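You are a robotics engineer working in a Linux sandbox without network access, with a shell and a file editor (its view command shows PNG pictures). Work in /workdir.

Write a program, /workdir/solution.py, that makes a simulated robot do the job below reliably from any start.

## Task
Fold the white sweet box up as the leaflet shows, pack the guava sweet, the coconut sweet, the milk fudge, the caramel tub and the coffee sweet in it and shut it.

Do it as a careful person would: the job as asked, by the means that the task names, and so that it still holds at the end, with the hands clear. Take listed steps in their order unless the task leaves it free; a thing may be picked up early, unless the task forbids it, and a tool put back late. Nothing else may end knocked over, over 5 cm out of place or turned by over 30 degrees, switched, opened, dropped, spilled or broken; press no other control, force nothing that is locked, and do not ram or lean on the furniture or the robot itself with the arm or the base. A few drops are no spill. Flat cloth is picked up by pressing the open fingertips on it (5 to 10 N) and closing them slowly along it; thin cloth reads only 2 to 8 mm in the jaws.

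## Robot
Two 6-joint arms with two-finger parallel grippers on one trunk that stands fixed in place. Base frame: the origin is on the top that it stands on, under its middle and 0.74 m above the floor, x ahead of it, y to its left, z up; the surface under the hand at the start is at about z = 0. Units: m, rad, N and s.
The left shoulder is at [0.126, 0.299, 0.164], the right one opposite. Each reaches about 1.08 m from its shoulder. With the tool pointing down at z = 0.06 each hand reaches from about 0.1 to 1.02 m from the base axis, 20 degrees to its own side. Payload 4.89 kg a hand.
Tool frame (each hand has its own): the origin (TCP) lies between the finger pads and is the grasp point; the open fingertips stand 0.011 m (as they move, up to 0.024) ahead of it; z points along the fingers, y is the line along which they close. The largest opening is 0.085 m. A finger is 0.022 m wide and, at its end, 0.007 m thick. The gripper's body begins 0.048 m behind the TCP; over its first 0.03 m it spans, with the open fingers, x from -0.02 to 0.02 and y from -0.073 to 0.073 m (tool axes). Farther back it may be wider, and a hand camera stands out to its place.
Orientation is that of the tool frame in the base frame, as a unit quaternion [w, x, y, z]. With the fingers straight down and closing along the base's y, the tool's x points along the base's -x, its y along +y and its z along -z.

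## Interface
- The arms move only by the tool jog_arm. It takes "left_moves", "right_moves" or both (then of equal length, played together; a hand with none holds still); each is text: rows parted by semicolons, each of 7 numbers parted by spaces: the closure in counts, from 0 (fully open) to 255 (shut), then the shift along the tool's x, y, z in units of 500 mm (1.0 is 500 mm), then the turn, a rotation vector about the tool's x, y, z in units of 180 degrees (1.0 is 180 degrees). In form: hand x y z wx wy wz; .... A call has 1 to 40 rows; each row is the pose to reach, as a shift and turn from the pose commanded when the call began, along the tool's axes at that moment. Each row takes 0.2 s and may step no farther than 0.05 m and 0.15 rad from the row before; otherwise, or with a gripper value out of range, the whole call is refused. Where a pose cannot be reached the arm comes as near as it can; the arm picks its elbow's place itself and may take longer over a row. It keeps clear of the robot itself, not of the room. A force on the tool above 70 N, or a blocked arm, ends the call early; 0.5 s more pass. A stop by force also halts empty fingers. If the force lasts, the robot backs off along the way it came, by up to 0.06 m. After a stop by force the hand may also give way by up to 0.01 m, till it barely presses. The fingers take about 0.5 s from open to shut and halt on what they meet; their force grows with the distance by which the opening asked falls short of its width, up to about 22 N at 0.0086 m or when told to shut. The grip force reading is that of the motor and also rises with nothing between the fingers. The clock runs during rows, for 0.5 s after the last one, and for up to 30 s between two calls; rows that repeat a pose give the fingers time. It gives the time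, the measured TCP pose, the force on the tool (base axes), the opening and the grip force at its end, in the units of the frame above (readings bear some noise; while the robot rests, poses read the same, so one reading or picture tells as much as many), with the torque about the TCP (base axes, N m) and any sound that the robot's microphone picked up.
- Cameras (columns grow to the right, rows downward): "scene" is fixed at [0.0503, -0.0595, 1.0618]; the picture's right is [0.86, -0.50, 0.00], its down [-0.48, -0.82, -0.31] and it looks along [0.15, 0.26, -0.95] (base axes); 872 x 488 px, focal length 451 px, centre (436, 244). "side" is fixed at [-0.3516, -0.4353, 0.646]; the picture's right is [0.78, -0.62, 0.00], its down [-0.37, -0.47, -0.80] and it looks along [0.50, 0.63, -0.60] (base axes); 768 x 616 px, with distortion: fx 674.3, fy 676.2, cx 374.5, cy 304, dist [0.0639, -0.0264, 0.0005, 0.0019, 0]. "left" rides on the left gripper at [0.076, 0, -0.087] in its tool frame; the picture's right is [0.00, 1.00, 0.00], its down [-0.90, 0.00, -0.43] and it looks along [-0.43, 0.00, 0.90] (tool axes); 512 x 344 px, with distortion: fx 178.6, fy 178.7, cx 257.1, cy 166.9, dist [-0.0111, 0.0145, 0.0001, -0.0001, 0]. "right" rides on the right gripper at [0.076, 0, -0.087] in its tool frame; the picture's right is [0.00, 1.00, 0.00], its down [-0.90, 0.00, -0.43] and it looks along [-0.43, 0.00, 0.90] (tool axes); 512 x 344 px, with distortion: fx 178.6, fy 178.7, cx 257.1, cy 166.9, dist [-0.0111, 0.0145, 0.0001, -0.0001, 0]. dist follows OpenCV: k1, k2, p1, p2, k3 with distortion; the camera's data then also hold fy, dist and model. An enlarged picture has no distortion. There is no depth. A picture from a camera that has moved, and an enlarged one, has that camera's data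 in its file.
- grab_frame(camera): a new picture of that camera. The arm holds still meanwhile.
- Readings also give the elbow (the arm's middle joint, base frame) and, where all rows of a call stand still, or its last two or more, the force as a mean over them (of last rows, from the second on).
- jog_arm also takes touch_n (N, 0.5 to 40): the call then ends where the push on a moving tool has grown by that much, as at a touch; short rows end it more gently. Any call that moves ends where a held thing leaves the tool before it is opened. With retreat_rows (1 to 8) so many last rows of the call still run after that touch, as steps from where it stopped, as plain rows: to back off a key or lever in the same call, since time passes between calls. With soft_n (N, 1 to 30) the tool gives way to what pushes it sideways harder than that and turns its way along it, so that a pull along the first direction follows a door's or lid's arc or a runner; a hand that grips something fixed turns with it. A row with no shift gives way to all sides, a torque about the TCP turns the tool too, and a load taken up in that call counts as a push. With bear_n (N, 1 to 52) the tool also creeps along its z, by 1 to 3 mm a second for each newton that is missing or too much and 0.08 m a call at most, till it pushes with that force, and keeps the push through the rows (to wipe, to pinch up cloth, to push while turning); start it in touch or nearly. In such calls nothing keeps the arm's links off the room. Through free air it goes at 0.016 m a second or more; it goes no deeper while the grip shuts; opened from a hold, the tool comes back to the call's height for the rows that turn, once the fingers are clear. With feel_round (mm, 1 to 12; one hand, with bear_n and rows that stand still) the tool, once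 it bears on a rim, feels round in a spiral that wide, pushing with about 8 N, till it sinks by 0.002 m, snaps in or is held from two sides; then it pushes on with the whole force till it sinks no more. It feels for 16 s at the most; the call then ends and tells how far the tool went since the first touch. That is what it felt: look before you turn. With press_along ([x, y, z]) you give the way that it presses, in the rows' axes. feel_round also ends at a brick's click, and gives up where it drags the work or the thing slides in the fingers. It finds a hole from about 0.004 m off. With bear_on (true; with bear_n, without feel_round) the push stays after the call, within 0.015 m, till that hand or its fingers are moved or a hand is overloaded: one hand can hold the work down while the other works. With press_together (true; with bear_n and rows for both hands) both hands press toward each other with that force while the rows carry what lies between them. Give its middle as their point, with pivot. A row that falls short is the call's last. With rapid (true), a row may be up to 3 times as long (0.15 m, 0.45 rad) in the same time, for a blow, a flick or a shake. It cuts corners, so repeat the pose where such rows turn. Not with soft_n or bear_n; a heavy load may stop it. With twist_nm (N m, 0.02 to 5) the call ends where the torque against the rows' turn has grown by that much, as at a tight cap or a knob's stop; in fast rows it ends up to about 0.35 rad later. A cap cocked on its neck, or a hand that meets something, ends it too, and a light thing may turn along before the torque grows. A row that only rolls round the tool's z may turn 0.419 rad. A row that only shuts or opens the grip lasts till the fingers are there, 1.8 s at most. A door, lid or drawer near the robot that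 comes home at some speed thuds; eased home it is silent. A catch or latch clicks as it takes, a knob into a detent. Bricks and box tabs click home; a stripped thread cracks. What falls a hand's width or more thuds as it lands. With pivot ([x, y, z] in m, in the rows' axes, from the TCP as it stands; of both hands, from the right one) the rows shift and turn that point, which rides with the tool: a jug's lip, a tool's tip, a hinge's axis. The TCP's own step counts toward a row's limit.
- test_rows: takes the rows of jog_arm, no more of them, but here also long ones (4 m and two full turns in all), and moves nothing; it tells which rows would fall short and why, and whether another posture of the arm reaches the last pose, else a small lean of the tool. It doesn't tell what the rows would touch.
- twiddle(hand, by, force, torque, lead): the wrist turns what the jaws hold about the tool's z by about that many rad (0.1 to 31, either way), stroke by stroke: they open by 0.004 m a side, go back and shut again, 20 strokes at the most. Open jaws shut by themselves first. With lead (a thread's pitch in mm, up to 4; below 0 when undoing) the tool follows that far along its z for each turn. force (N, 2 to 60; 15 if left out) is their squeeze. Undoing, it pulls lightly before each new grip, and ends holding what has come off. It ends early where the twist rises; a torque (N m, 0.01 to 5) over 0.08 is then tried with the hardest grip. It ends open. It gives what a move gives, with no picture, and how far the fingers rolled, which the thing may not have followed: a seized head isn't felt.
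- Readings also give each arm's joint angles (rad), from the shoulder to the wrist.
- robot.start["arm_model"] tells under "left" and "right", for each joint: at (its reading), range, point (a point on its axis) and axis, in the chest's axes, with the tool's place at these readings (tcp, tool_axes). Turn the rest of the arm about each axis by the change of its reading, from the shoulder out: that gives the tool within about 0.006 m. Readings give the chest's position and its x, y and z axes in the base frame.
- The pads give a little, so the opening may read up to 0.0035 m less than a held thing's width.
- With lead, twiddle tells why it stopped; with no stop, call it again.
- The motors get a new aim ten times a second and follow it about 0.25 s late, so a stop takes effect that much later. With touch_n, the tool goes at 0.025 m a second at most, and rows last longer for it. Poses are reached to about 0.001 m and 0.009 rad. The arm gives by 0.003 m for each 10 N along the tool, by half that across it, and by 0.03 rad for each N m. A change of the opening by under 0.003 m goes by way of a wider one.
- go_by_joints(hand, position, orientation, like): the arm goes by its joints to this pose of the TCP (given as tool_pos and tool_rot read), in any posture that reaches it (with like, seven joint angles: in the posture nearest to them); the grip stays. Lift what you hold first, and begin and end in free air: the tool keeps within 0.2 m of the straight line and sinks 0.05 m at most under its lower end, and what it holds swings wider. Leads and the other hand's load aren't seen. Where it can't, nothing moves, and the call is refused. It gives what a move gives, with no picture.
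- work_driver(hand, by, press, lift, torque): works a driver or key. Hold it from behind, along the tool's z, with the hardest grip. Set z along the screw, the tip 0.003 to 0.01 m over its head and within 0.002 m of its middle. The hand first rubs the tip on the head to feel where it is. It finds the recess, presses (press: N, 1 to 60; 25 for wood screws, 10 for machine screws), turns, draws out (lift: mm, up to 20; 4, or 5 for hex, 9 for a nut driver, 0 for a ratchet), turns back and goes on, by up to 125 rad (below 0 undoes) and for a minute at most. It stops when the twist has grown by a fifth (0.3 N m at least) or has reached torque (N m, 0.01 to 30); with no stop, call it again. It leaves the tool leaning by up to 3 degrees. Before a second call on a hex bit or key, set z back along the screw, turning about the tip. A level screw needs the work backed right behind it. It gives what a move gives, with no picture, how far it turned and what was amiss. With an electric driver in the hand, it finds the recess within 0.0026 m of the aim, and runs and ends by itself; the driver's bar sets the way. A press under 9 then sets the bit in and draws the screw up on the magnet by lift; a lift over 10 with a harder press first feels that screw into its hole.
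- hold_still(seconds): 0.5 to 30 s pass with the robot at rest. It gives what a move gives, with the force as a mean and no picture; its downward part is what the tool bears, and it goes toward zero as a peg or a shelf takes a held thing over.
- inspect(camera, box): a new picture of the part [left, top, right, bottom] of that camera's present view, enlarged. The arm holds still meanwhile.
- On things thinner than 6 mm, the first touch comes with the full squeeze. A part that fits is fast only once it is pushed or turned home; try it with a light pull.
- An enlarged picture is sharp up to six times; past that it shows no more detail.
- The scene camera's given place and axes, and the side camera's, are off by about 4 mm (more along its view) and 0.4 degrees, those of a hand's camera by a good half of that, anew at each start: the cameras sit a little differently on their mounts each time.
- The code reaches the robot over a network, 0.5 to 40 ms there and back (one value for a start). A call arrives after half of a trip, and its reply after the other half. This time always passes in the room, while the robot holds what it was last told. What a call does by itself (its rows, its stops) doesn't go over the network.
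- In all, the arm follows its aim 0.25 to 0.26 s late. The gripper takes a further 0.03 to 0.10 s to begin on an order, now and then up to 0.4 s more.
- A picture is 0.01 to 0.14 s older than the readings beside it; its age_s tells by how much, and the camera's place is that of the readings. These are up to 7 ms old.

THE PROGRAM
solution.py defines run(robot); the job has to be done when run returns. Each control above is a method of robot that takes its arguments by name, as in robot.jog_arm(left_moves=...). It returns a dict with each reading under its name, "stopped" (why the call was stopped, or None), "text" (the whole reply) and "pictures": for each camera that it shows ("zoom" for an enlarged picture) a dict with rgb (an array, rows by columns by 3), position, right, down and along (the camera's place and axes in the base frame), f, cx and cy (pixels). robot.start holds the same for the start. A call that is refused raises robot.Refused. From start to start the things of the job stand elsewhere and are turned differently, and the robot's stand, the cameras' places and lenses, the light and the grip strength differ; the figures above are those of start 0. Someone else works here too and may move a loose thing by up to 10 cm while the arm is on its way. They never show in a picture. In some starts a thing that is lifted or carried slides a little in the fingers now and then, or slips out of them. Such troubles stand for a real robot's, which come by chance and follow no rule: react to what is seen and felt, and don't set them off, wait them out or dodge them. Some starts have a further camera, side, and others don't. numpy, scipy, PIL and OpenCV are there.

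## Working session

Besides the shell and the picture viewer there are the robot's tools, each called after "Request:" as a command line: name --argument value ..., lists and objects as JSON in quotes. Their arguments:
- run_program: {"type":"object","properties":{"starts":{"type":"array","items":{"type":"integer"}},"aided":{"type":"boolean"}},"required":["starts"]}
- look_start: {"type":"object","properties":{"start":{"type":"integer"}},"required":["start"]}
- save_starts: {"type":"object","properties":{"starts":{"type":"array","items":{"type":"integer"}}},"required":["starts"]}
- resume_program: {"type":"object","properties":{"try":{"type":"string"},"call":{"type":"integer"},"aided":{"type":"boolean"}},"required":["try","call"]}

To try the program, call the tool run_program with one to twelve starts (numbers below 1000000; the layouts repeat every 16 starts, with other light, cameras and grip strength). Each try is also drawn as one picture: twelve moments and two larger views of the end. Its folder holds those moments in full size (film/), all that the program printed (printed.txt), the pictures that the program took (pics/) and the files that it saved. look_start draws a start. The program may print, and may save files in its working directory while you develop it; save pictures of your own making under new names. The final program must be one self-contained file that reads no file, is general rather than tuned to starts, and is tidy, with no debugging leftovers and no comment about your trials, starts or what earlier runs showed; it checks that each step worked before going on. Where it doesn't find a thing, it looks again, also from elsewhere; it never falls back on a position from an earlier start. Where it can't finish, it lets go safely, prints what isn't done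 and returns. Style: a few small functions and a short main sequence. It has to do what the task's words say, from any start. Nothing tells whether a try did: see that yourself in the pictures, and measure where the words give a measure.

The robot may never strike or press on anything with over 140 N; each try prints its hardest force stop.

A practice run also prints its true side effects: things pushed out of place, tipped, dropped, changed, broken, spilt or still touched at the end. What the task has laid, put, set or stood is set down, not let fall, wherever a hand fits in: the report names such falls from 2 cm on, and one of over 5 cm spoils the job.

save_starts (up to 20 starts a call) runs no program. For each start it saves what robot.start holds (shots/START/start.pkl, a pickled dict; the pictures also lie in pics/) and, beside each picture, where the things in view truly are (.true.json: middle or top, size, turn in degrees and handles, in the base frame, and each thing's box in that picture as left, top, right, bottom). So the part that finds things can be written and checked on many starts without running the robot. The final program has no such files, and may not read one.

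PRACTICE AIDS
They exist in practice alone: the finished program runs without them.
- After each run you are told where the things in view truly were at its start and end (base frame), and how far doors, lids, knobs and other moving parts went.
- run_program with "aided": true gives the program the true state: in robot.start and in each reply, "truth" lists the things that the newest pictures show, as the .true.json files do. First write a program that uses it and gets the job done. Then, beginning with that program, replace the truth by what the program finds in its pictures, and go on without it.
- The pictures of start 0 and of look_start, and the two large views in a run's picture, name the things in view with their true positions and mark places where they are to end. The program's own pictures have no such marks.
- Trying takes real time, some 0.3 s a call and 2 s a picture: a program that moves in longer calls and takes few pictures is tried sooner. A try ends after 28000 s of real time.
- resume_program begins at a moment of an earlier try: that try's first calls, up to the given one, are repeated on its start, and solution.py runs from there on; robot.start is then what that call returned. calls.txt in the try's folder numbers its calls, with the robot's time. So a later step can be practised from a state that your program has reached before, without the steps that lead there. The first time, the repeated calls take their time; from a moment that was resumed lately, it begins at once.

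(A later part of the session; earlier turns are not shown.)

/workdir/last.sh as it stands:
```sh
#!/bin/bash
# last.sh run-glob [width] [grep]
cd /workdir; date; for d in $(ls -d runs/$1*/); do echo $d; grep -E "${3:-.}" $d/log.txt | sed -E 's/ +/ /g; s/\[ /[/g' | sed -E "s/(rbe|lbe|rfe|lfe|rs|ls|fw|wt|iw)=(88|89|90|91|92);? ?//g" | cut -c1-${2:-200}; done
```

View /workdir/pics/a.png

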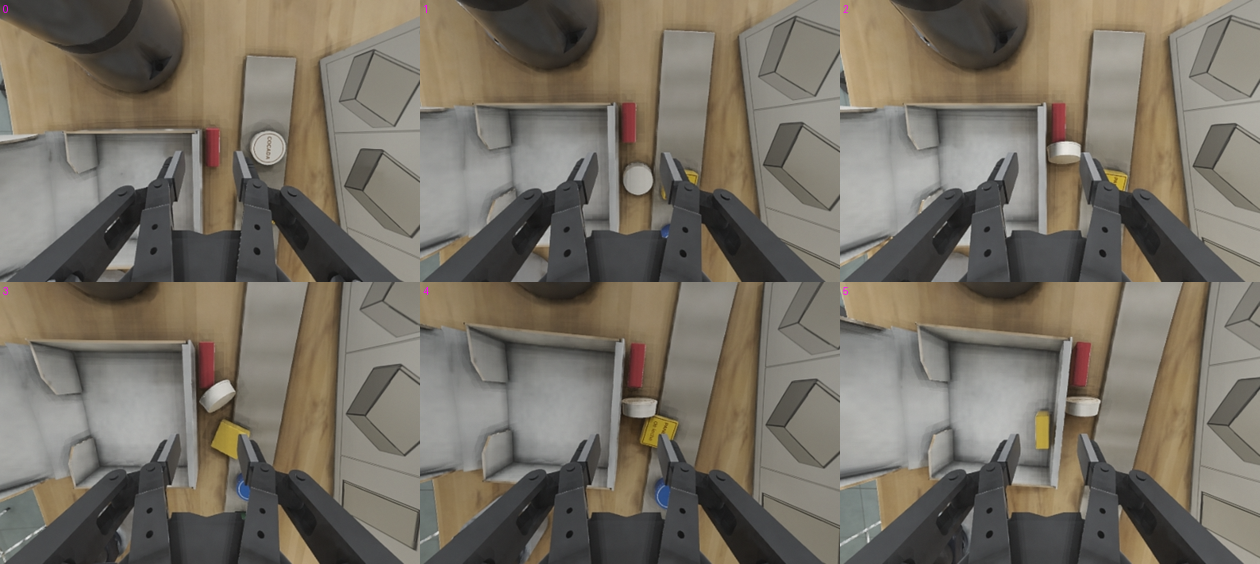

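```bash
cd /workdir; ls; wc -l src/*.py; cat exp.sh final.sh pk.sh; cat src/d_pack.py
```

```text
__pycache__
dev
exp.sh
final.sh
last.sh
old
pics
pk.sh
runs
shots
solution.py
src
start0
  203 src/a_core.py
  157 src/b_see.py
   77 src/b_vote.py
   57 src/b_watch.py
  393 src/c_fold.py
  164 src/d_pack.py
  256 src/e_main.py
   83 src/z_dev.py
 1390 total
#!/bin/bash
cd /workdir; cat src/a_core.py src/b_see.py src/b_vote.py src/b_watch.py src/c_fold.py src/d_pack.py src/e_main.py src/z_dev.py $1 > solution.py; python3 -m py_compile solution.py && echo built
#!/bin/bash
cd /workdir; cat src/a_core.py src/b_see.py src/b_vote.py src/b_watch.py src/c_fold.py src/d_pack.py src/e_main.py | grep -v '# dev$' > solution.py; python3 -m py_compile solution.py && wc -l solution.py
#!/bin/bash
./last.sh $1 ${2:-125} "${3:-spot|DROP|RETRY|FAIL|beside|down|!|searching}" | sed -E 's/ (fw|lbe|rbe|lfe|rfe|ls|rs|llw|rlw|iw|wt|bw|lf|l)=[0-9]+;?//g; s/^\[[0-9.]+\] //; s/ t0;.*//; s/spot //'


# ---------------------------------------------------------------- the sweets

# name: (place in the box, lean of the wrist that clears the walls and the other arm)
SWEETS = {"guava sweet": ((-30, 27), 20), "coconut sweet": ((-52, -31), 20), "milk fudge": ((0, -31), 10),
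          "caramel tub": ((52, -31), 0), "coffee sweet": ((30, 27), 20)}
OVER_BOX = TABLE.tool(190, 200, 150, -90, 20)
BOX_FLOOR, BOARD_TOP, SWEET_HEIGHT, WALL_TOP = 3, 9, 17.5, 51
RECOGNISED = 0.85       # the least score of a sweet seen from near


class Grip:
    """A way to hold a sweet: the jaws turned from across its long axis, the wrist leaning."""

    def __init__(self, name, turn, lean):
        self.name, self.turn, self.lean = name, turn, lean
        self.width = np.ptp(LABELS[name][0] @ (-sin(turn), cos(turn)))

    def at(self, sweet, z, wider=None):
        """The hand whose fingers end at z once they hold the sweet; shut, or wider open than that."""
        pose = sweet.tool(0, 0, z, self.turn, self.lean * cos(self.turn), self.lean * sin(self.turn), self.width)
        return shut(pose) if wider is None else opened(pose, self.width + wider)

    def meets(self, sweet, z, points):
        """How many of the points (m) the open fingers would meet on their way down to z."""
        position, axes, _ = self.at(sweet, z)
        x, y, ahead = ((points - position) @ axes * 1000).T
        behind = tip_reach(self.width) * 1000 - ahead
        return np.sum((behind > 0) & (np.abs(x) < 13 + 0.15 * behind) & (np.abs(y) < self.width / 2 + 14 + 0.45 * behind))


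def floor_under(eyes, sweet):
    if np.all(np.abs(eyes.box.local(sweet.origin)[:2]) < (92, 84)):
        return BOX_FLOOR
    return BOARD_TOP if np.all(np.abs(eyes.board.local(sweet.origin)[:2]) < (36, 220)) else 0


def obstacles(eyes, name):
    """Points on the box's walls, the board's edge and the sweets that are packed before this one."""
    box, packed = eyes.box, list(SWEETS)[:list(SWEETS).index(name)]
    things = [(box, rectangle(183, 162), (-4, 4), WALL_TOP), (eyes.board, rectangle(72, 440), (0,), BOARD_TOP)]
    things += [(box.moved(*SWEETS[other][0]), LABELS[other][0], (0,), BOX_FLOOR + SWEET_HEIGHT) for other in packed]
    return np.array([frame.point(*point) for frame, outline, offsets, top in things
                     for point in across(outline, 3, offsets, top).reshape(-1, 3)])


def grips_for(eyes, name, sweet):
    """All grips: first those that meet least, and of these the one that packing needs."""
    turns = (0, 90 if sweet.yaw < -45 else -90) if len(LABELS[name][0]) == 4 else (0, 30, -30, 60, 90, 120)
    leans = dict.fromkeys((SWEETS[name][1], 20, 0, -15) if sweet.y < 400 else (20,))
    points, z = obstacles(eyes, name), floor_under(eyes, sweet) + 4
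    return sorted((Grip(name, turn, lean) for turn in turns for lean in leans), key=lambda grip: grip.meets(sweet, z, points))


def look_at(eyes, name, near, height):
    """The sweet's frame and score, seen from over the frame near; it may lie on another sweet."""
    view = eyes.view(RIGHT, TABLE.tool(near.x, near.y, height, -90, 0, -20, 60))
    top = floor_under(eyes, near) + SWEET_HEIGHT
    seen, score = max((search_sweet(view, name, top + rise, near, (108, 108)) for rise in (0, 8, 17)), key=lambda found: found[1])
    spotted(eyes.arms, name, height, seen, score)  # dev
    return seen, score


def close_in(eyes, name, sweet):
    """Come down over a sweet, and follow it if it has moved. Gives its frame, or None if it is lost."""
    height = 100
    for _ in range(8):
        seen, score = look_at(eyes, name, sweet, height)
        there = score > RECOGNISED and seen.distance(sweet) < 10
        if there and height < 100:
            return seen
        if score > RECOGNISED:
            sweet = seen
        elif height == 100:
            return None
        height = 58 if there else 100
    return None


def find_sweet(eyes, name):
    """Look along the board from several places and round the box, and close in on what is seen."""
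    board, box = eyes.board, eyes.box
    searches = [(board.moved(0, y, -90).tool(0, 0, 200, 0, 20, 0, 85), board, (126, 288)) for y in (-50, 50, -170)]
    searches[1:1] = [(box.moved(0, y).tool(0, 0, 130, 0, 20, 0, 85), box.moved(0, y), (72, 144)) for y in (120, 10)]
    for pose, middle, reach in searches:
        top = floor_under(eyes, middle) + SWEET_HEIGHT
        sweet, score = search_sweet(eyes.view(RIGHT, pose), name, top, middle, reach)
        spotted(eyes.arms, name, 'far', sweet, score)  # dev
        sweet = close_in(eyes, name, sweet) if score > 0.65 else None
        if sweet:
            return sweet
    raise Failed(f"the {name} is not to be seen")


def feel_down(arms, at, heights):
    """Lower the right hand through the heights till it touches something. Gives the last height."""
    for z in heights:
        arms.go(RIGHT, at(z), STAY, step=0.02)
        if arms.force(RIGHT)[2] > 2.5:
            break
    return z


def check_held(arms, grip):
    require(arms.gap(RIGHT) > grip.width - 4, f"the {grip.name} has slipped out")


def pick_up(arms, grip, sweet, floor):
    arms.go(RIGHT, grip.at(sweet, 58, 13))
    z = feel_down(arms, lambda z: grip.at(sweet, z, 13), floor + np.arange(44, 0, -5))
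    say(arms, f'beside {z} {grip.turn} {grip.lean}', RIGHT)  # dev
    if arms.force(RIGHT)[2] > 2.5:
        z += 3 + arms.force(RIGHT)[2] / 3
    require(z < 35, f"a finger meets something beside the {grip.name}")
    pinch(arms, RIGHT, grip.name, *[grip.at(sweet, z, wider) for wider in (13, 8, 3, 0)], least=grip.width - 4, most=grip.width + 6)
    arms.go(RIGHT, grip.at(sweet, 75), STAY)
    check_held(arms, grip)


def set_down(arms, eyes, grip, place):
    """Carry the sweet over the place, allow for how it sits in the jaws, and lower it till it rests."""
    dropped(arms, grip, place)  # dev
    view = eyes.view(RIGHT, grip.at(place, 75))
    check_held(arms, grip)
    held, score = search_sweet(view, grip.name, 71 + SWEET_HEIGHT, place, (12, 12))
    spotted(arms, grip.name, 'held', held, score)  # dev
    aim = place.moved(-place.local(held.origin)[0], 0) if score > RECOGNISED and not grip.turn else place
    arms.go(RIGHT, grip.at(aim, 60))
    z = feel_down(arms, lambda z: grip.at(aim, z), floor_under(eyes, place) + np.array([30, 24, 18, 13, 9, 6, 3.5]))
    say(arms, f'down {z}', RIGHT)  # dev
    check_held(arms, grip)
    arms.go(RIGHT, grip.at(aim, z + 1, 7), STAY, STAY, grip.at(aim, 60, 7))


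def lies_in(eyes, grip, slot):
    view = eyes.view(RIGHT, grip.at(slot, 65, 7))
    sweet, score = search_sweet(view, grip.name, BOX_FLOOR + SWEET_HEIGHT, slot, (15, 15))
    spotted(eyes.arms, grip.name, 'laid', sweet, score)  # dev
    return score > RECOGNISED and sweet.distance(slot) < 9


def pack(arms, eyes, name):
    """A sweet that cannot be taken as its place in the box needs is first put back on the board."""
    place, lean = SWEETS[name]
    home, misses = None, 0
    for _ in range(10):
        slot = eyes.find_box(RIGHT, OVER_BOX).moved(*place)
        sweet = find_sweet(eyes, name)
        home = home or eyes.board.moved(0, np.clip(eyes.board.local(sweet.origin)[1], -190, 190), -90)
        grips = grips_for(eyes, name, sweet)
        grip, misses = grips[misses % len(grips)], misses + 1
        direct = (grip.turn, grip.lean) == (0, lean)
        try:
            pick_up(arms, grip, sweet, floor_under(eyes, sweet))
            misses = 0
            set_down(arms, eyes, grip, slot if direct else home)
            if direct and lies_in(eyes, grip, slot):
                return
        except Failed as trouble:
            print(f"Trying again: {trouble}.")
            log('RETRY', trouble)  # dev
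            arms.withdraw(RIGHT)
    raise Failed(f"the {name} does not get into the box")
```

```bash
cd /workdir; cat src/a_core.py src/e_main.py src/z_dev.py
```

```text
"""Fold the sweet box as its leaflet shows, pack the five sweets in it and shut it.

The box's own frame has its origin in the middle of the base, x across the side walls and
y toward the front wall. Lengths within a Frame are in mm, all angles in degrees.
"""
import re

import cv2
import numpy as np
from scipy.spatial.transform import Rotation

HANDS = LEFT, RIGHT = "left", "right"
OTHER = {LEFT: RIGHT, RIGHT: LEFT}
SIDE = {LEFT: -1, RIGHT: 1}         # the side wall that each hand works on
UP = np.array([0.0, 0.0, 1.0])
DOWN = np.diag([-1.0, 1.0, -1.0])   # tool axes with the fingers straight down
STAY = None                         # a waypoint that repeats the one before


class Failed(Exception):
    """A step did not come out as it should."""


def require(condition, trouble):
    if not condition:
        raise Failed(trouble)


# ---------------------------------------------------------------- poses

def about(axis, degrees):
    return Rotation.from_euler(axis, degrees, degrees=True).as_matrix()


def sin(degrees):
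    return np.sin(np.radians(degrees))


def cos(degrees):
    return np.cos(np.radians(degrees))


def tip_reach(gap):
    """How far (m) the fingertips stand ahead of the TCP with the jaws gap mm apart."""
    return (np.sqrt(57.5 ** 2 - (gap / 2 - 5.7) ** 2) - 33.5) / 1000


def closure(gap):
    return int(np.clip(round(255 * (1 - gap / 85)), 0, 255))


def jaws(tips, along, across, gap=0):
    """The waypoint with the fingertips' middle at tips, pointing along, closing across."""
    axes = np.column_stack([np.cross(across, along), across, along])
    return tips - along * tip_reach(gap), axes, closure(gap)


def opened(pose, gap):
    return pose[0], pose[1], closure(gap)


def shut(pose):
    return opened(pose, 0)


def shifted(pose, by):
    return pose[0] + by, pose[1], pose[2]


class Frame:
    """A level frame on the table. Its origin and the points that it gives are in m."""

    def __init__(self, x, y, yaw):
        self.x, self.y, self.yaw, self.place = x, y, yaw, np.array([x, y, yaw], float)
        self.origin, self.axes = np.array([x, y, 0]) / 1000, about("z", yaw)

    def point(self, *mm):
        return self.origin + self.axes @ mm / 1000

    def local(self, point):
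        return (point - self.origin) @ self.axes * 1000

    def moved(self, x, y, yaw=0):
        return Frame(*self.point(x, y, 0)[:2] * 1000, self.yaw + yaw)

    def distance(self, other):
        return np.hypot(self.x - other.x, self.y - other.y)

    def tool(self, x, y, z, yaw=0, lean_x=0, lean_y=0, gap=0):
        """Fingers down with their lowest corner at z, the wrist leaning toward +x and +y."""
        lean = Rotation.from_rotvec(np.radians([-lean_y, lean_x, 0])).as_matrix()
        axes = self.axes @ lean @ about("z", yaw) @ DOWN
        corner = 11 * abs(axes[2, 0]) + 4.2 * abs(axes[2, 1])
        return jaws(self.point(x, y, z + corner), axes[:, 2], axes[:, 1], gap)


TABLE = Frame(0, 0, 0)


# ---------------------------------------------------------------- moving

def rows_through(start, way, step, turn):
    """Cut a list of waypoints into rows that the arm accepts."""
    rows = []
    for goal in way:
        goal = start if goal is STAY else goal
        shift = goal[0] - start[0]
        swing = Rotation.from_matrix(start[1].T @ goal[1]).as_rotvec()
        count = max(1, int(np.ceil(max(np.linalg.norm(shift) / step, np.linalg.norm(swing) / turn) - 1e-6)))
        rows += [(start[0] + shift * k, start[1] @ Rotation.from_rotvec(swing * k).as_matrix(), goal[2])
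                 for k in np.arange(1, count + 1) / count]
        start = goal
    return rows


class Arms:
    """Moves the hands through waypoints (position, axes, closure) in the base frame.

    After mirror() the hands swap their names and y its sign, in readings and moves alike.
    """

    def __init__(self, robot):
        self.robot, self.now, self.heard = robot, robot.start, ""
        self.real, self.flip = {hand: hand for hand in HANDS}, np.ones(3)
        self.goal = {hand: (*self.pose(hand), closure(self.gap(hand))) for hand in HANDS}
        self.aim = dict(self.goal)      # what the robot holds; a stop parts it from the goal
        restore(self)  # dev

    def mirror(self):
        self.real, self.flip = OTHER, np.array([1, -1, 1])
        self.goal = {OTHER[hand]: (*self.reflect(position, axes), grip) for hand, (position, axes, grip) in self.goal.items()}
        self.aim = dict(self.goal)

    def reflect(self, position, axes):
        return position * self.flip, axes * np.outer(self.flip, self.flip)

    def reading(self, hand, name):
        return np.array(self.now[f"{self.real[hand]}_{name}"])

    def pose(self, hand):
        return self.reflect(self.reading(hand, "tool_pos"), Rotation.from_quat(np.roll(self.reading(hand, "tool_rot"), -1)).as_matrix())

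    def gap(self, hand):
        return self.reading(hand, "grip_width") * 1000

    def force(self, hand):
        return self.reading(hand, "contact_force") * self.flip

    def tips(self, hand):
        position, axes = self.pose(hand)
        return position + axes[:, 2] * tip_reach(self.gap(hand))

    def wait(self, seconds):
        self.now = self.robot.hold_still(seconds=seconds)

    def rise(self, hand, mm=85):
        self.go(hand, shifted(self.goal[hand], UP * mm / 1000))

    def withdraw(self, hand):
        """Lower a load till it rests, let go, and draw the hand back along its fingers."""
        while self.goal[hand][2] == closure(0) and self.gap(hand) > 30 and self.force(hand)[2] < 2 and self.tips(hand)[2] > 0.008:
            self.rise(hand, -4)
        pose = opened(self.goal[hand], self.gap(hand) + 20)
        self.go(hand, *[shifted(pose, -pose[1][:, 2] * mm / 1000) for mm in (3, 3, 3, 85)], step=0.02)

    def go(self, hand, *way, step=0.04, turn=0.13):
        """Card that springs off a finger ends a call as a lost load does: the rest is then sent anew."""
        rows = rows_through(self.aim[hand], way, step, turn)
        for _ in range(len(rows) // 40 + 6):
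            done = self.play(hand, rows[:40])
            rows = rows_through(self.aim[hand], rows[done:], 0.045, 0.145)
            if not rows:
                return
        raise Failed(f"the {self.real[hand]} hand keeps being stopped")

    def text(self, hand, rows):
        position, axes = self.aim[hand][:2]
        lines = []
        for row in rows:
            shift, swing = self.reflect((row[0] - position) @ axes, axes.T @ row[1])
            numbers = np.r_[shift / 0.5, Rotation.from_matrix(swing).as_rotvec() / np.pi]
            lines.append(f"{row[2]} " + " ".join(f"{n:.6f}" for n in numbers))
        return ";".join(lines)

    def play(self, hand, rows):
        """Send one call, and give the number of rows that it finished."""
        moves, other = {hand: rows}, OTHER[hand]
        if self.aim[other] is not self.goal[other]:
            moves[other] = [self.goal[other]] * len(rows)
        self.now = self.robot.jog_arm(**{self.real[h] + "_moves": self.text(h, moves[h]) for h in moves})
        self.heard += " ".join(re.findall(r"heard:.*", self.now["text"]))
        for h in moves:
            self.aim[h] = self.goal[h] = moves[h][-1]
        stop = self.now["stopped"]
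        short = "out of reach" in self.now["text"] and np.linalg.norm(self.pose(hand)[0] - rows[-1][0]) > 0.004
        if stop or short:
            self.aim.update({h: (*self.pose(h), self.goal[h][2]) for h in (HANDS if stop else [hand])})
        keep(self)  # dev
        if short or stop and "left the tool" not in stop:
            self.goal = dict(self.aim)
            raise Failed(stop or f"the {self.real[hand]} hand cannot reach its place")
        row = re.search(r"row (\d+)", stop or "")
        return int(row[1]) - 1 if row else len(rows)


# ---------------------------------------------------------------- the job

SURVEY = {LEFT: TABLE.tool(300, 200, 250, 0, 20), RIGHT: TABLE.tool(300, -200, 250, 0, 20)}
CALIBRATION = [(LEFT, TABLE.tool(130, 200, 170)), (LEFT, TABLE.tool(0, 190, 150, -60, -10)), (LEFT, LOOK[LEFT]),
               (RIGHT, LOOK_BACK), (RIGHT, TABLE.tool(160, 200, 150, 160, 15)), (RIGHT, LOOK[RIGHT])]

# where and how a hand holds the base down, so that the other hand and the panels pass it
PIN_FIRST_WALL = 30, -25, (160, 24, -10)
PIN_SECOND_WALL = -35, 12, (-25, -25, 0)
PIN_EARS = 48, 25, (180, 27, -5)
PIN_FRONT = -10, -66, (-88, -37, 0)
PIN_LID = 10, 15, (180, 20, 0), 11


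def clear_of_board(eyes, reach, most=30):
    """The x for the box at which what stands out by reach mm stays off the board."""
    board = eyes.board
    edge = board.x - 36 - np.tan(np.radians(board.yaw)) * np.clip(np.array([50, 350]) - board.y, -220, 220)
    return min(most, edge.min() - reach)


def front_leftward(box):
    """The base's frame, by half a turn about if its front points to the right."""
    return box.moved(0, 0, -180 * (box.yaw > 90))


def hold(arms, eyes, hand, spot, pose=None):
    """Pin the base with one hand, and see with the other that the finger stands where it should."""
    for _ in range(3):
        eyes.guide(hand, lambda arms, hand, box: pin(arms, hand, front_leftward(box), *spot))
        box = front_leftward(eyes.find_box(OTHER[hand], pose))
        if np.linalg.norm(box.local(arms.tips(hand))[:2] - spot[:2]) < 15:
            return
        arms.rise(hand)
    raise Failed("the box does not stay under the finger")


def carry(eyes, hand, action, goals, *grip, pose=None):
    """Carry the box through goals till it is seen at the last one."""
    for _ in range(3):
        eyes.guide(hand, action, goals, *grip, pose=pose)
        eyes.box, goals = goals[-1], goals[-1:]
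        box = eyes.find_box(hand, pose)
        if box.distance(goals[0]) < 10 and abs(box.yaw - goals[0].yaw) < 5:
            return
    raise Failed("the box does not come to its place")


def survey(arms, eyes):
    """Find the blank and the board. The work is done on the left, so a blank on the right is seen mirrored."""
    for hand in sorted(HANDS, key=lambda hand: abs(arms.pose(hand)[0][1])):
        arms.go(hand, SURVEY[hand])
    scene = arms.robot.start["pictures"]["scene"]
    views = [View(scene, arms.flip, colour_cast(scene))]
    for shift in ELSEWHERE:
        views += [eyes.view(hand, shifted(SURVEY[hand], shift)) for hand in HANDS]
        blank, blank_score = search_wood(views, box_outline(eyes.angles.values()), (80, 0, 90), (120, 300, 180), (12, 12, 5))
        board, board_score = search_wood(views, across(rectangle(72, 440), 25, (-7, 7), 9), (300, 0, 0), (120, 350, 30), (10, 15, 3))
        log('survey', blank.round(), round(blank_score, 3), board.round(), round(board_score, 2))  # dev
        if blank_score > 0.07 and board_score > 0.35:
            break
    else:
        raise Failed("the blank and the board are not to be seen")
    if blank[1] < 0:
        arms.mirror()
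        blank, board = blank * (1, -1, -1) + (0, 0, 180), board * (1, -1, -1)
    eyes.box, eyes.board = Frame(*blank), Frame(*board)


def calibrate(arms, eyes):
    """Find how the cameras sit on the hands, from the blank seen from six sides."""
    for _ in range(3):
        views = [eyes.view(hand, pose) for hand, pose in CALIBRATION]
        if eyes.fit(views, np.repeat((2, 0.25), 3)) is not None:
            eyes.mounts = {view.hand: view.mount for view in views}
            return park(arms, LEFT)
        arms.go(RIGHT, SURVEY[RIGHT])
    raise Failed("the blank does not look as it should")


def bring_blank(arms, eyes):
    """Drag the blank to where both hands reach it, and hold it there."""
    for _ in range(10):
        box = front_leftward(eyes.box)
        goal = Frame(min(box.x, clear_of_board(eyes, 178)), 190 + 1.2 * box.yaw, 0)
        if box.distance(goal) < 8:
            hold(arms, eyes, RIGHT, PIN_FIRST_WALL)
            if eyes.box.distance(goal) < 15:
                return
        else:
            eyes.guide(RIGHT, lambda arms, hand, box: drag(arms, hand, front_leftward(box), goal))
            eyes.box = Frame(goal.x, goal.y, eyes.box.yaw)
        arms.rise(RIGHT)
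        eyes.find_box(RIGHT)
    raise Failed("the blank does not come to its place")


def drag(arms, hand, box, goal):
    pin(arms, hand, box, *PIN_FIRST_WALL, depth=1)
    arms.go(hand, shifted(arms.goal[hand], 1.25 * (goal.origin - box.origin)), STAY, step=0.012)     # the finger slips a little


def fold_near_wall(arms, eyes):
    """Fold the wall on the left hand's side while the right hand holds the base, then let that go."""
    side = 1 if eyes.box.yaw > 90 else -1
    eyes.guide(LEFT, lambda arms, hand, box: fold_wall(arms, hand, front_leftward(box), 27, -13, 8))
    eyes.angles.update({("wall", side): 92, ("ear", side, -1): -44, ("ear", side, 1): -44})
    park(arms, RIGHT)


def turn_blank(arms, eyes):
    """Give a blank that lies the wrong way round half a turn, by its first wall."""
    arms.go(RIGHT, TABLE.tool(300, -50, 200, 90))
    eyes.find_box(LEFT)
    x, end = clear_of_board(eyes, 218, 0), Frame(clear_of_board(eyes, 178), 195, 180)
    goals = [Frame(x, 235, 30), Frame(x, 235, 140), end]
    eyes.guide(LEFT, lambda arms, hand, box: carry_by_wall(arms, hand, front_leftward(box), goals, 0, 0, (3, 3)))
    eyes.box = end.moved(0, 0, -180)
    arms.go(LEFT, TABLE.tool(100, 150, 170, 30), TABLE.tool(-100, 170, 170, -60), PARK[LEFT])
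    arms.go(RIGHT, PARK[RIGHT])
    eyes.find_box(RIGHT)


def fold_side_walls(arms, eyes):
    bring_blank(arms, eyes)
    if eyes.box.yaw > 90:
        fold_near_wall(arms, eyes)
        turn_blank(arms, eyes)
        hold(arms, eyes, RIGHT, PIN_FIRST_WALL)
    fold_near_wall(arms, eyes)
    eyes.find_box(LEFT)
    carry(eyes, LEFT, carry_by_wall, [Frame(clear_of_board(eyes, 178), 174, 0)], -18, -10, (6, 1))
    hold(arms, eyes, LEFT, PIN_SECOND_WALL)
    if not eyes.angles["wall", 1]:
        eyes.guide(RIGHT, fold_wall, -45, 0, 3)
        eyes.angles.update({("wall", 1): 92, ("ear", 1, -1): -44, ("ear", 1, 1): -44})
        eyes.find_box(RIGHT)


def turn_in_ear(eyes, hand, end, lean_y, lean_out):
    eyes.guide(hand, fold_ear, end, lean_y, lean_out)
    eyes.angles.update({("wall", SIDE[hand]): 90, ("ear", SIDE[hand], end): 92})


def fold_ears(arms, eyes):
    """Three ears are reached as the box lies; for the fourth it is turned with its front ahead."""
    turn_in_ear(eyes, RIGHT, -1, 0, 12)
    park(arms, LEFT)
    eyes.find_box(RIGHT)
    hold(arms, eyes, RIGHT, PIN_EARS)
    turn_in_ear(eyes, LEFT, -1, 10, 15)
    eyes.find_box(LEFT)
    turn_in_ear(eyes, LEFT, 1, -17, 15)
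    arms.go(LEFT, PARK[LEFT], TABLE.tool(-250, 330, 150, -90, -10))
    arms.rise(RIGHT)
    eyes.find_box(RIGHT)
    way = (178, 20, 195, -15), (218, 0, 195, -45), (218, 10, 195, -70), (218, 30, 205, -90)
    goals = [Frame(clear_of_board(eyes, reach, x), y, yaw) for reach, x, y, yaw in way]
    carry(eyes, RIGHT, carry_by_wall, goals, 35, 8, (3, 2), pose=LOOK_BACK)
    hold(arms, eyes, LEFT, PIN_FRONT)
    turn_in_ear(eyes, RIGHT, 1, 10, 10)


def fold_front_wall(arms, eyes):
    fold_front(arms, RIGHT, eyes.find_box(RIGHT))
    eyes.angles.update(front=90, rim=90, inner=90)
    arms.rise(LEFT, 90)
    arms.go(LEFT, TABLE.tool(-200, 215, 150, -90, -45), TABLE.tool(-330, 205, 100, -90, -70))


def fold_lid(arms, eyes):
    eyes.find_box(RIGHT)
    carry(eyes, RIGHT, carry_by_front, [Frame(30, 205, -92)])
    behind = facing_lid(eyes.box)
    hold(arms, eyes, RIGHT, PIN_LID, behind)
    eyes.guide(LEFT, raise_lid, pose=behind)
    eyes.angles.update(back=37, lid=5, flap=-12)
    for side in (-1, 1):
        eyes.find_box(LEFT, behind)
        eyes.guide(LEFT, fold_wing, side, pose=behind)
        crease_wing(arms, LEFT, eyes.box, side)
        eyes.angles["wing", side] = 100
    eyes.find_box(LEFT, behind)
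    eyes.guide(LEFT, fold_flap, pose=behind)
    eyes.angles.update(flap=55)
    arms.go(LEFT, TABLE.tool(-280, 200, 260, -90, -70))
    arms.rise(RIGHT)


def pack_sweets(arms, eyes):
    eyes.find_box(RIGHT)
    carry(eyes, RIGHT, carry_by_front, [Frame(clear_of_board(eyes, 112, 78), 195, -90)], pose=LOOK_BACK)
    for name in SWEETS:
        pack(arms, eyes, name)


def is_shut(eyes):
    """The lid lies level and hides the sweets."""
    eyes.angles.update(back=88, lid=92, flap=88)
    view = eyes.view(RIGHT, OVER_BOX)
    state = eyes.fit([view], play=8)
    if state is None:
        return False
    angles = dict(zip(PANELS, state[3:]))
    scores = [search_sweet(view, name, BOX_FLOOR + SWEET_HEIGHT, eyes.box.moved(*place), (6, 6))[1] for name, (place, _) in SWEETS.items()]
    log('shut', state[7:10].round(1), np.round(scores, 2))  # dev
    return angles["back"] + angles["lid"] > 176 and max(scores) < RECOGNISED


def shut_lid(arms, eyes):
    for swing in (FIRST_SWING, LATER_SWING, LATER_SWING):
        box = eyes.find_box(RIGHT, OVER_BOX)
        try:
            lower_lid(arms, box, swing)
            tuck_flap(arms, box)
        except Failed as trouble:
            print(f"Trying again: {trouble}.")
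            log('RETRY', trouble)  # dev
            let_go(arms)
        arms.wait(3)
        say(arms, 'end', RIGHT)  # dev
        if is_shut(eyes):
            return
        eyes.angles.update(back=48, lid=46, flap=55)
    raise Failed("the lid does not stay shut")


STEPS = [("find the blank", survey), ("calibrate the hand cameras", calibrate), ("fold the side walls", fold_side_walls),
         ("fold the ears", fold_ears), ("fold the front wall", fold_front_wall), ("fold the lid", fold_lid),
         ("pack the sweets", pack_sweets), ("shut the box", shut_lid)]


def let_go(arms):
    for hand in HANDS:
        try:
            if arms.tips(hand)[2] < 0.25:
                arms.withdraw(hand)
        except (Failed, arms.robot.Refused) as trouble:
            print(f"The {arms.real[hand]} hand is not clear: {trouble}.")


def run(robot):
    arms = Arms(robot)
    eyes = Eyes(arms)
    for index, (_, step) in enumerate(STEPS):
        try:
            if skipped(arms, eyes, index): continue  # dev
            step(arms, eyes)
        except (Failed, robot.Refused) as trouble:
            log('FAILED', trouble); say(arms, 'end', LEFT); say(arms, 'end', RIGHT)  # dev
            let_go(arms)
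            print(f"Stopped: {trouble}. Not done: {', '.join(what for what, _ in STEPS[index:])}.")
            return
    print("The box is folded, packed and shut.")


def log(*a):
    with open('log.txt', 'a') as f: print(*a, file=f)
def truth_line(r, m=False):
    out = []
    for t in r.get('truth') or []:
        n = t['name']
        if n == 'white sweet box': out.append(f"BOX {[round(v*1000*k) for v, k in zip(t['centre'], (1, -1 if m else 1, 1))]} {((-t['yaw'] if m else t['yaw'] - 180) + 135) % 360 - 135:.0f} t{t['tilt']}")
        elif 'now' in t and abs(t['now']) > 0.7: out.append(f"{''.join(w[0] for w in n[16:].split())}={t['now']:.0f}")
    return '; '.join(out[:1] + sorted(out[1:]))
def thing(r, n): return next((t for t in r.get('truth') or [] if t['name'] == n), None)
def extra(r):
    keys = ('time', 'left_', 'right_', 'chest', 'left joints', 'right joints', 'head')
    return ' | '.join(l for l in r['text'].split('\n') if l and not l.startswith(keys) and 'stops so far' not in l)
def say(arms, tag, h):
    L = arms.now
    log(f"[{L['time']:.1f}] {tag} {h[0]}: p={np.round(arms.pose(h)[0]*1000).astype(int).tolist()} F={np.round(arms.force(h),1).tolist()} w={arms.gap(h):.1f} || {truth_line(L, arms.flip[1] < 0)}".replace(', ', ','))
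def keep(arms, **more):
    import json
    r = arms.now
    if extra(r) and not more: log(f"   [{r['time']:.1f}] !", extra(r)[:170])
    d = {k: v for k, v in r.items() if k not in ('pictures', 'text')}
    d.update(flip=arms.flip, goal=arms.goal, aim=arms.aim, same={h: arms.aim[h] is arms.goal[h] for h in HANDS}, **more)
    with open('states.txt', 'a') as f: print(json.dumps(d, default=lambda a: np.asarray(a).tolist()), file=f)
RESUME = {}
def restore(arms):
    import glob, json
    L = arms.now
    if L['time'] <= 0: return
    for f in sorted(glob.glob('/workdir/runs/*/states.txt'))[::-1]:
        m = [r for r in map(json.loads, open(f)) if 'aim' in r and 'time' in r and abs(r['time'] - L['time']) < 0.3 and all(np.abs(np.array(r[h + '_tool_pos']) - L[h + '_tool_pos']).max() < 5e-4 for h in HANDS)]
        m = [r for r in m if 'step' in r] or m
        if m:
            m = m[-1]; un = lambda v: (np.array(v[0]), np.array(v[1]), v[2])
            if m.get('flip', [1, 1])[1] < 0: arms.mirror()
            arms.goal = {h: un(v) for h, v in m['goal'].items()}
            arms.aim = {h: arms.goal[h] if m['same'][h] else un(v) for h, v in m['aim'].items()}
            RESUME.update(m); log('restored', f, m.get('step')); return
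    log('NOT restored')
FIT = [0, 0, 0]; KNOWN = {}
def dump(eyes):
    return dict(box=eyes.box and eyes.box.place, board=eyes.board and eyes.board.place, angles=list(eyes.angles.values()), casts=eyes.casts, mounts=eyes.mounts)
def undump(eyes, d):
    eyes.box, eyes.board = Frame(*d['box']), Frame(*d['board']); eyes.angles = dict(zip(PANELS, d['angles']))
    eyes.casts = {k: np.array(v) for k, v in d['casts'].items()}; eyes.mounts = {k: np.array(v) for k, v in d['mounts'].items()}
def mark(arms, eyes, step):
    log(f"[{arms.now['time']:.1f}] STEP {step}"); keep(arms, step=step, eyes=dump(eyes))
def skipped(arms, eyes, index):
    if RESUME:
        if index < int(RESUME['step']): return True
        undump(eyes, RESUME['eyes']); RESUME.clear()
    mark(arms, eyes, index); return False
def snapped(arms, camera, angles, reply=None):
    import sys
    f = sys._getframe(2); names = []
    while f and f.f_code.co_name != 'run': names.append(f.f_code.co_name); f = f.f_back
    for t in (reply or {}).get('truth') or []: KNOWN[t['name']] = t
    KNOWN['tag'] = '/'.join(n for n in names[::-1] if n not in ('find_box', '<listcomp>'))
    keep(arms, tag=KNOWN['tag'], cam=camera, angles=list(angles.values()), truth=(reply or {}).get('truth'))
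def fitted(arms, state):
    t = KNOWN.get('white sweet box'); e = ''
    if t and state is not None:
        e = state[:3] - [*(np.array(t['centre']) * arms.flip * 1000)[:2], t['yaw'] - 180 if arms.flip[1] > 0 else -t['yaw']]; e[2] = (e[2] + 180) % 360 - 180; e = f'err {e.round(1).tolist()}'
    log(f"[{arms.now['time']:.1f}] see {KNOWN.get('tag')} {None if state is None else state[:3].round().astype(int).tolist()} d{FIT[0]:.1f} q{FIT[1]:.2f} n{FIT[2]} {e}".replace(', ', ','))
def spotted(arms, name, how, seen, score):
    t = KNOWN.get(name); e = f"err {(seen.place[:2] - (np.array(t['centre']) * arms.flip * 1000)[:2]).round(1).tolist()} z{t['centre'][2]} t{t.get('tilt')}" if t else ''
    log(f"[{arms.now['time']:.1f}] spot {name[:4]} {how} {seen.place.round().astype(int).tolist()} s{score:.2f} {e}".replace(', ', ','))
DROPS = {}
def dropped(arms, grip, place):
    todo = DROPS.get(grip.name[:4])
    if not todo: return
    x = todo.pop(0)
    rows = rows_through(arms.aim[RIGHT], [grip.at(place, 75)], 0.04, 0.13)
    k = int(np.argmin([abs(r[0][0] * 1000 - x[0]) for r in rows]))
    if x[1] == 'still':
        a, b = arms.aim[RIGHT], grip.at(place, 75); f = np.clip((x[0] / 1000 - a[0][0]) / (b[0][0] - a[0][0]), 0, 1)
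        p = (a[0] + f * (b[0] - a[0]), rows[k][1], 255)
        arms.go(RIGHT, p, STAY); arms.go(RIGHT, opened(p, grip.width + 8), STAY, STAY)
    else:
        arms.go(RIGHT, *rows[:k], *[opened(r, grip.width + 8) for r in rows[k:]])
    arms.wait(1); t = thing(arms.robot.grab_frame(camera=arms.real[RIGHT]), grip.name); keep(arms, tag='drop', cam=arms.real[RIGHT], angles=[], truth=[])
    log('DROPPED', grip.name, x, t and (t['centre'], t['yaw'], t.get('tilt')))
```

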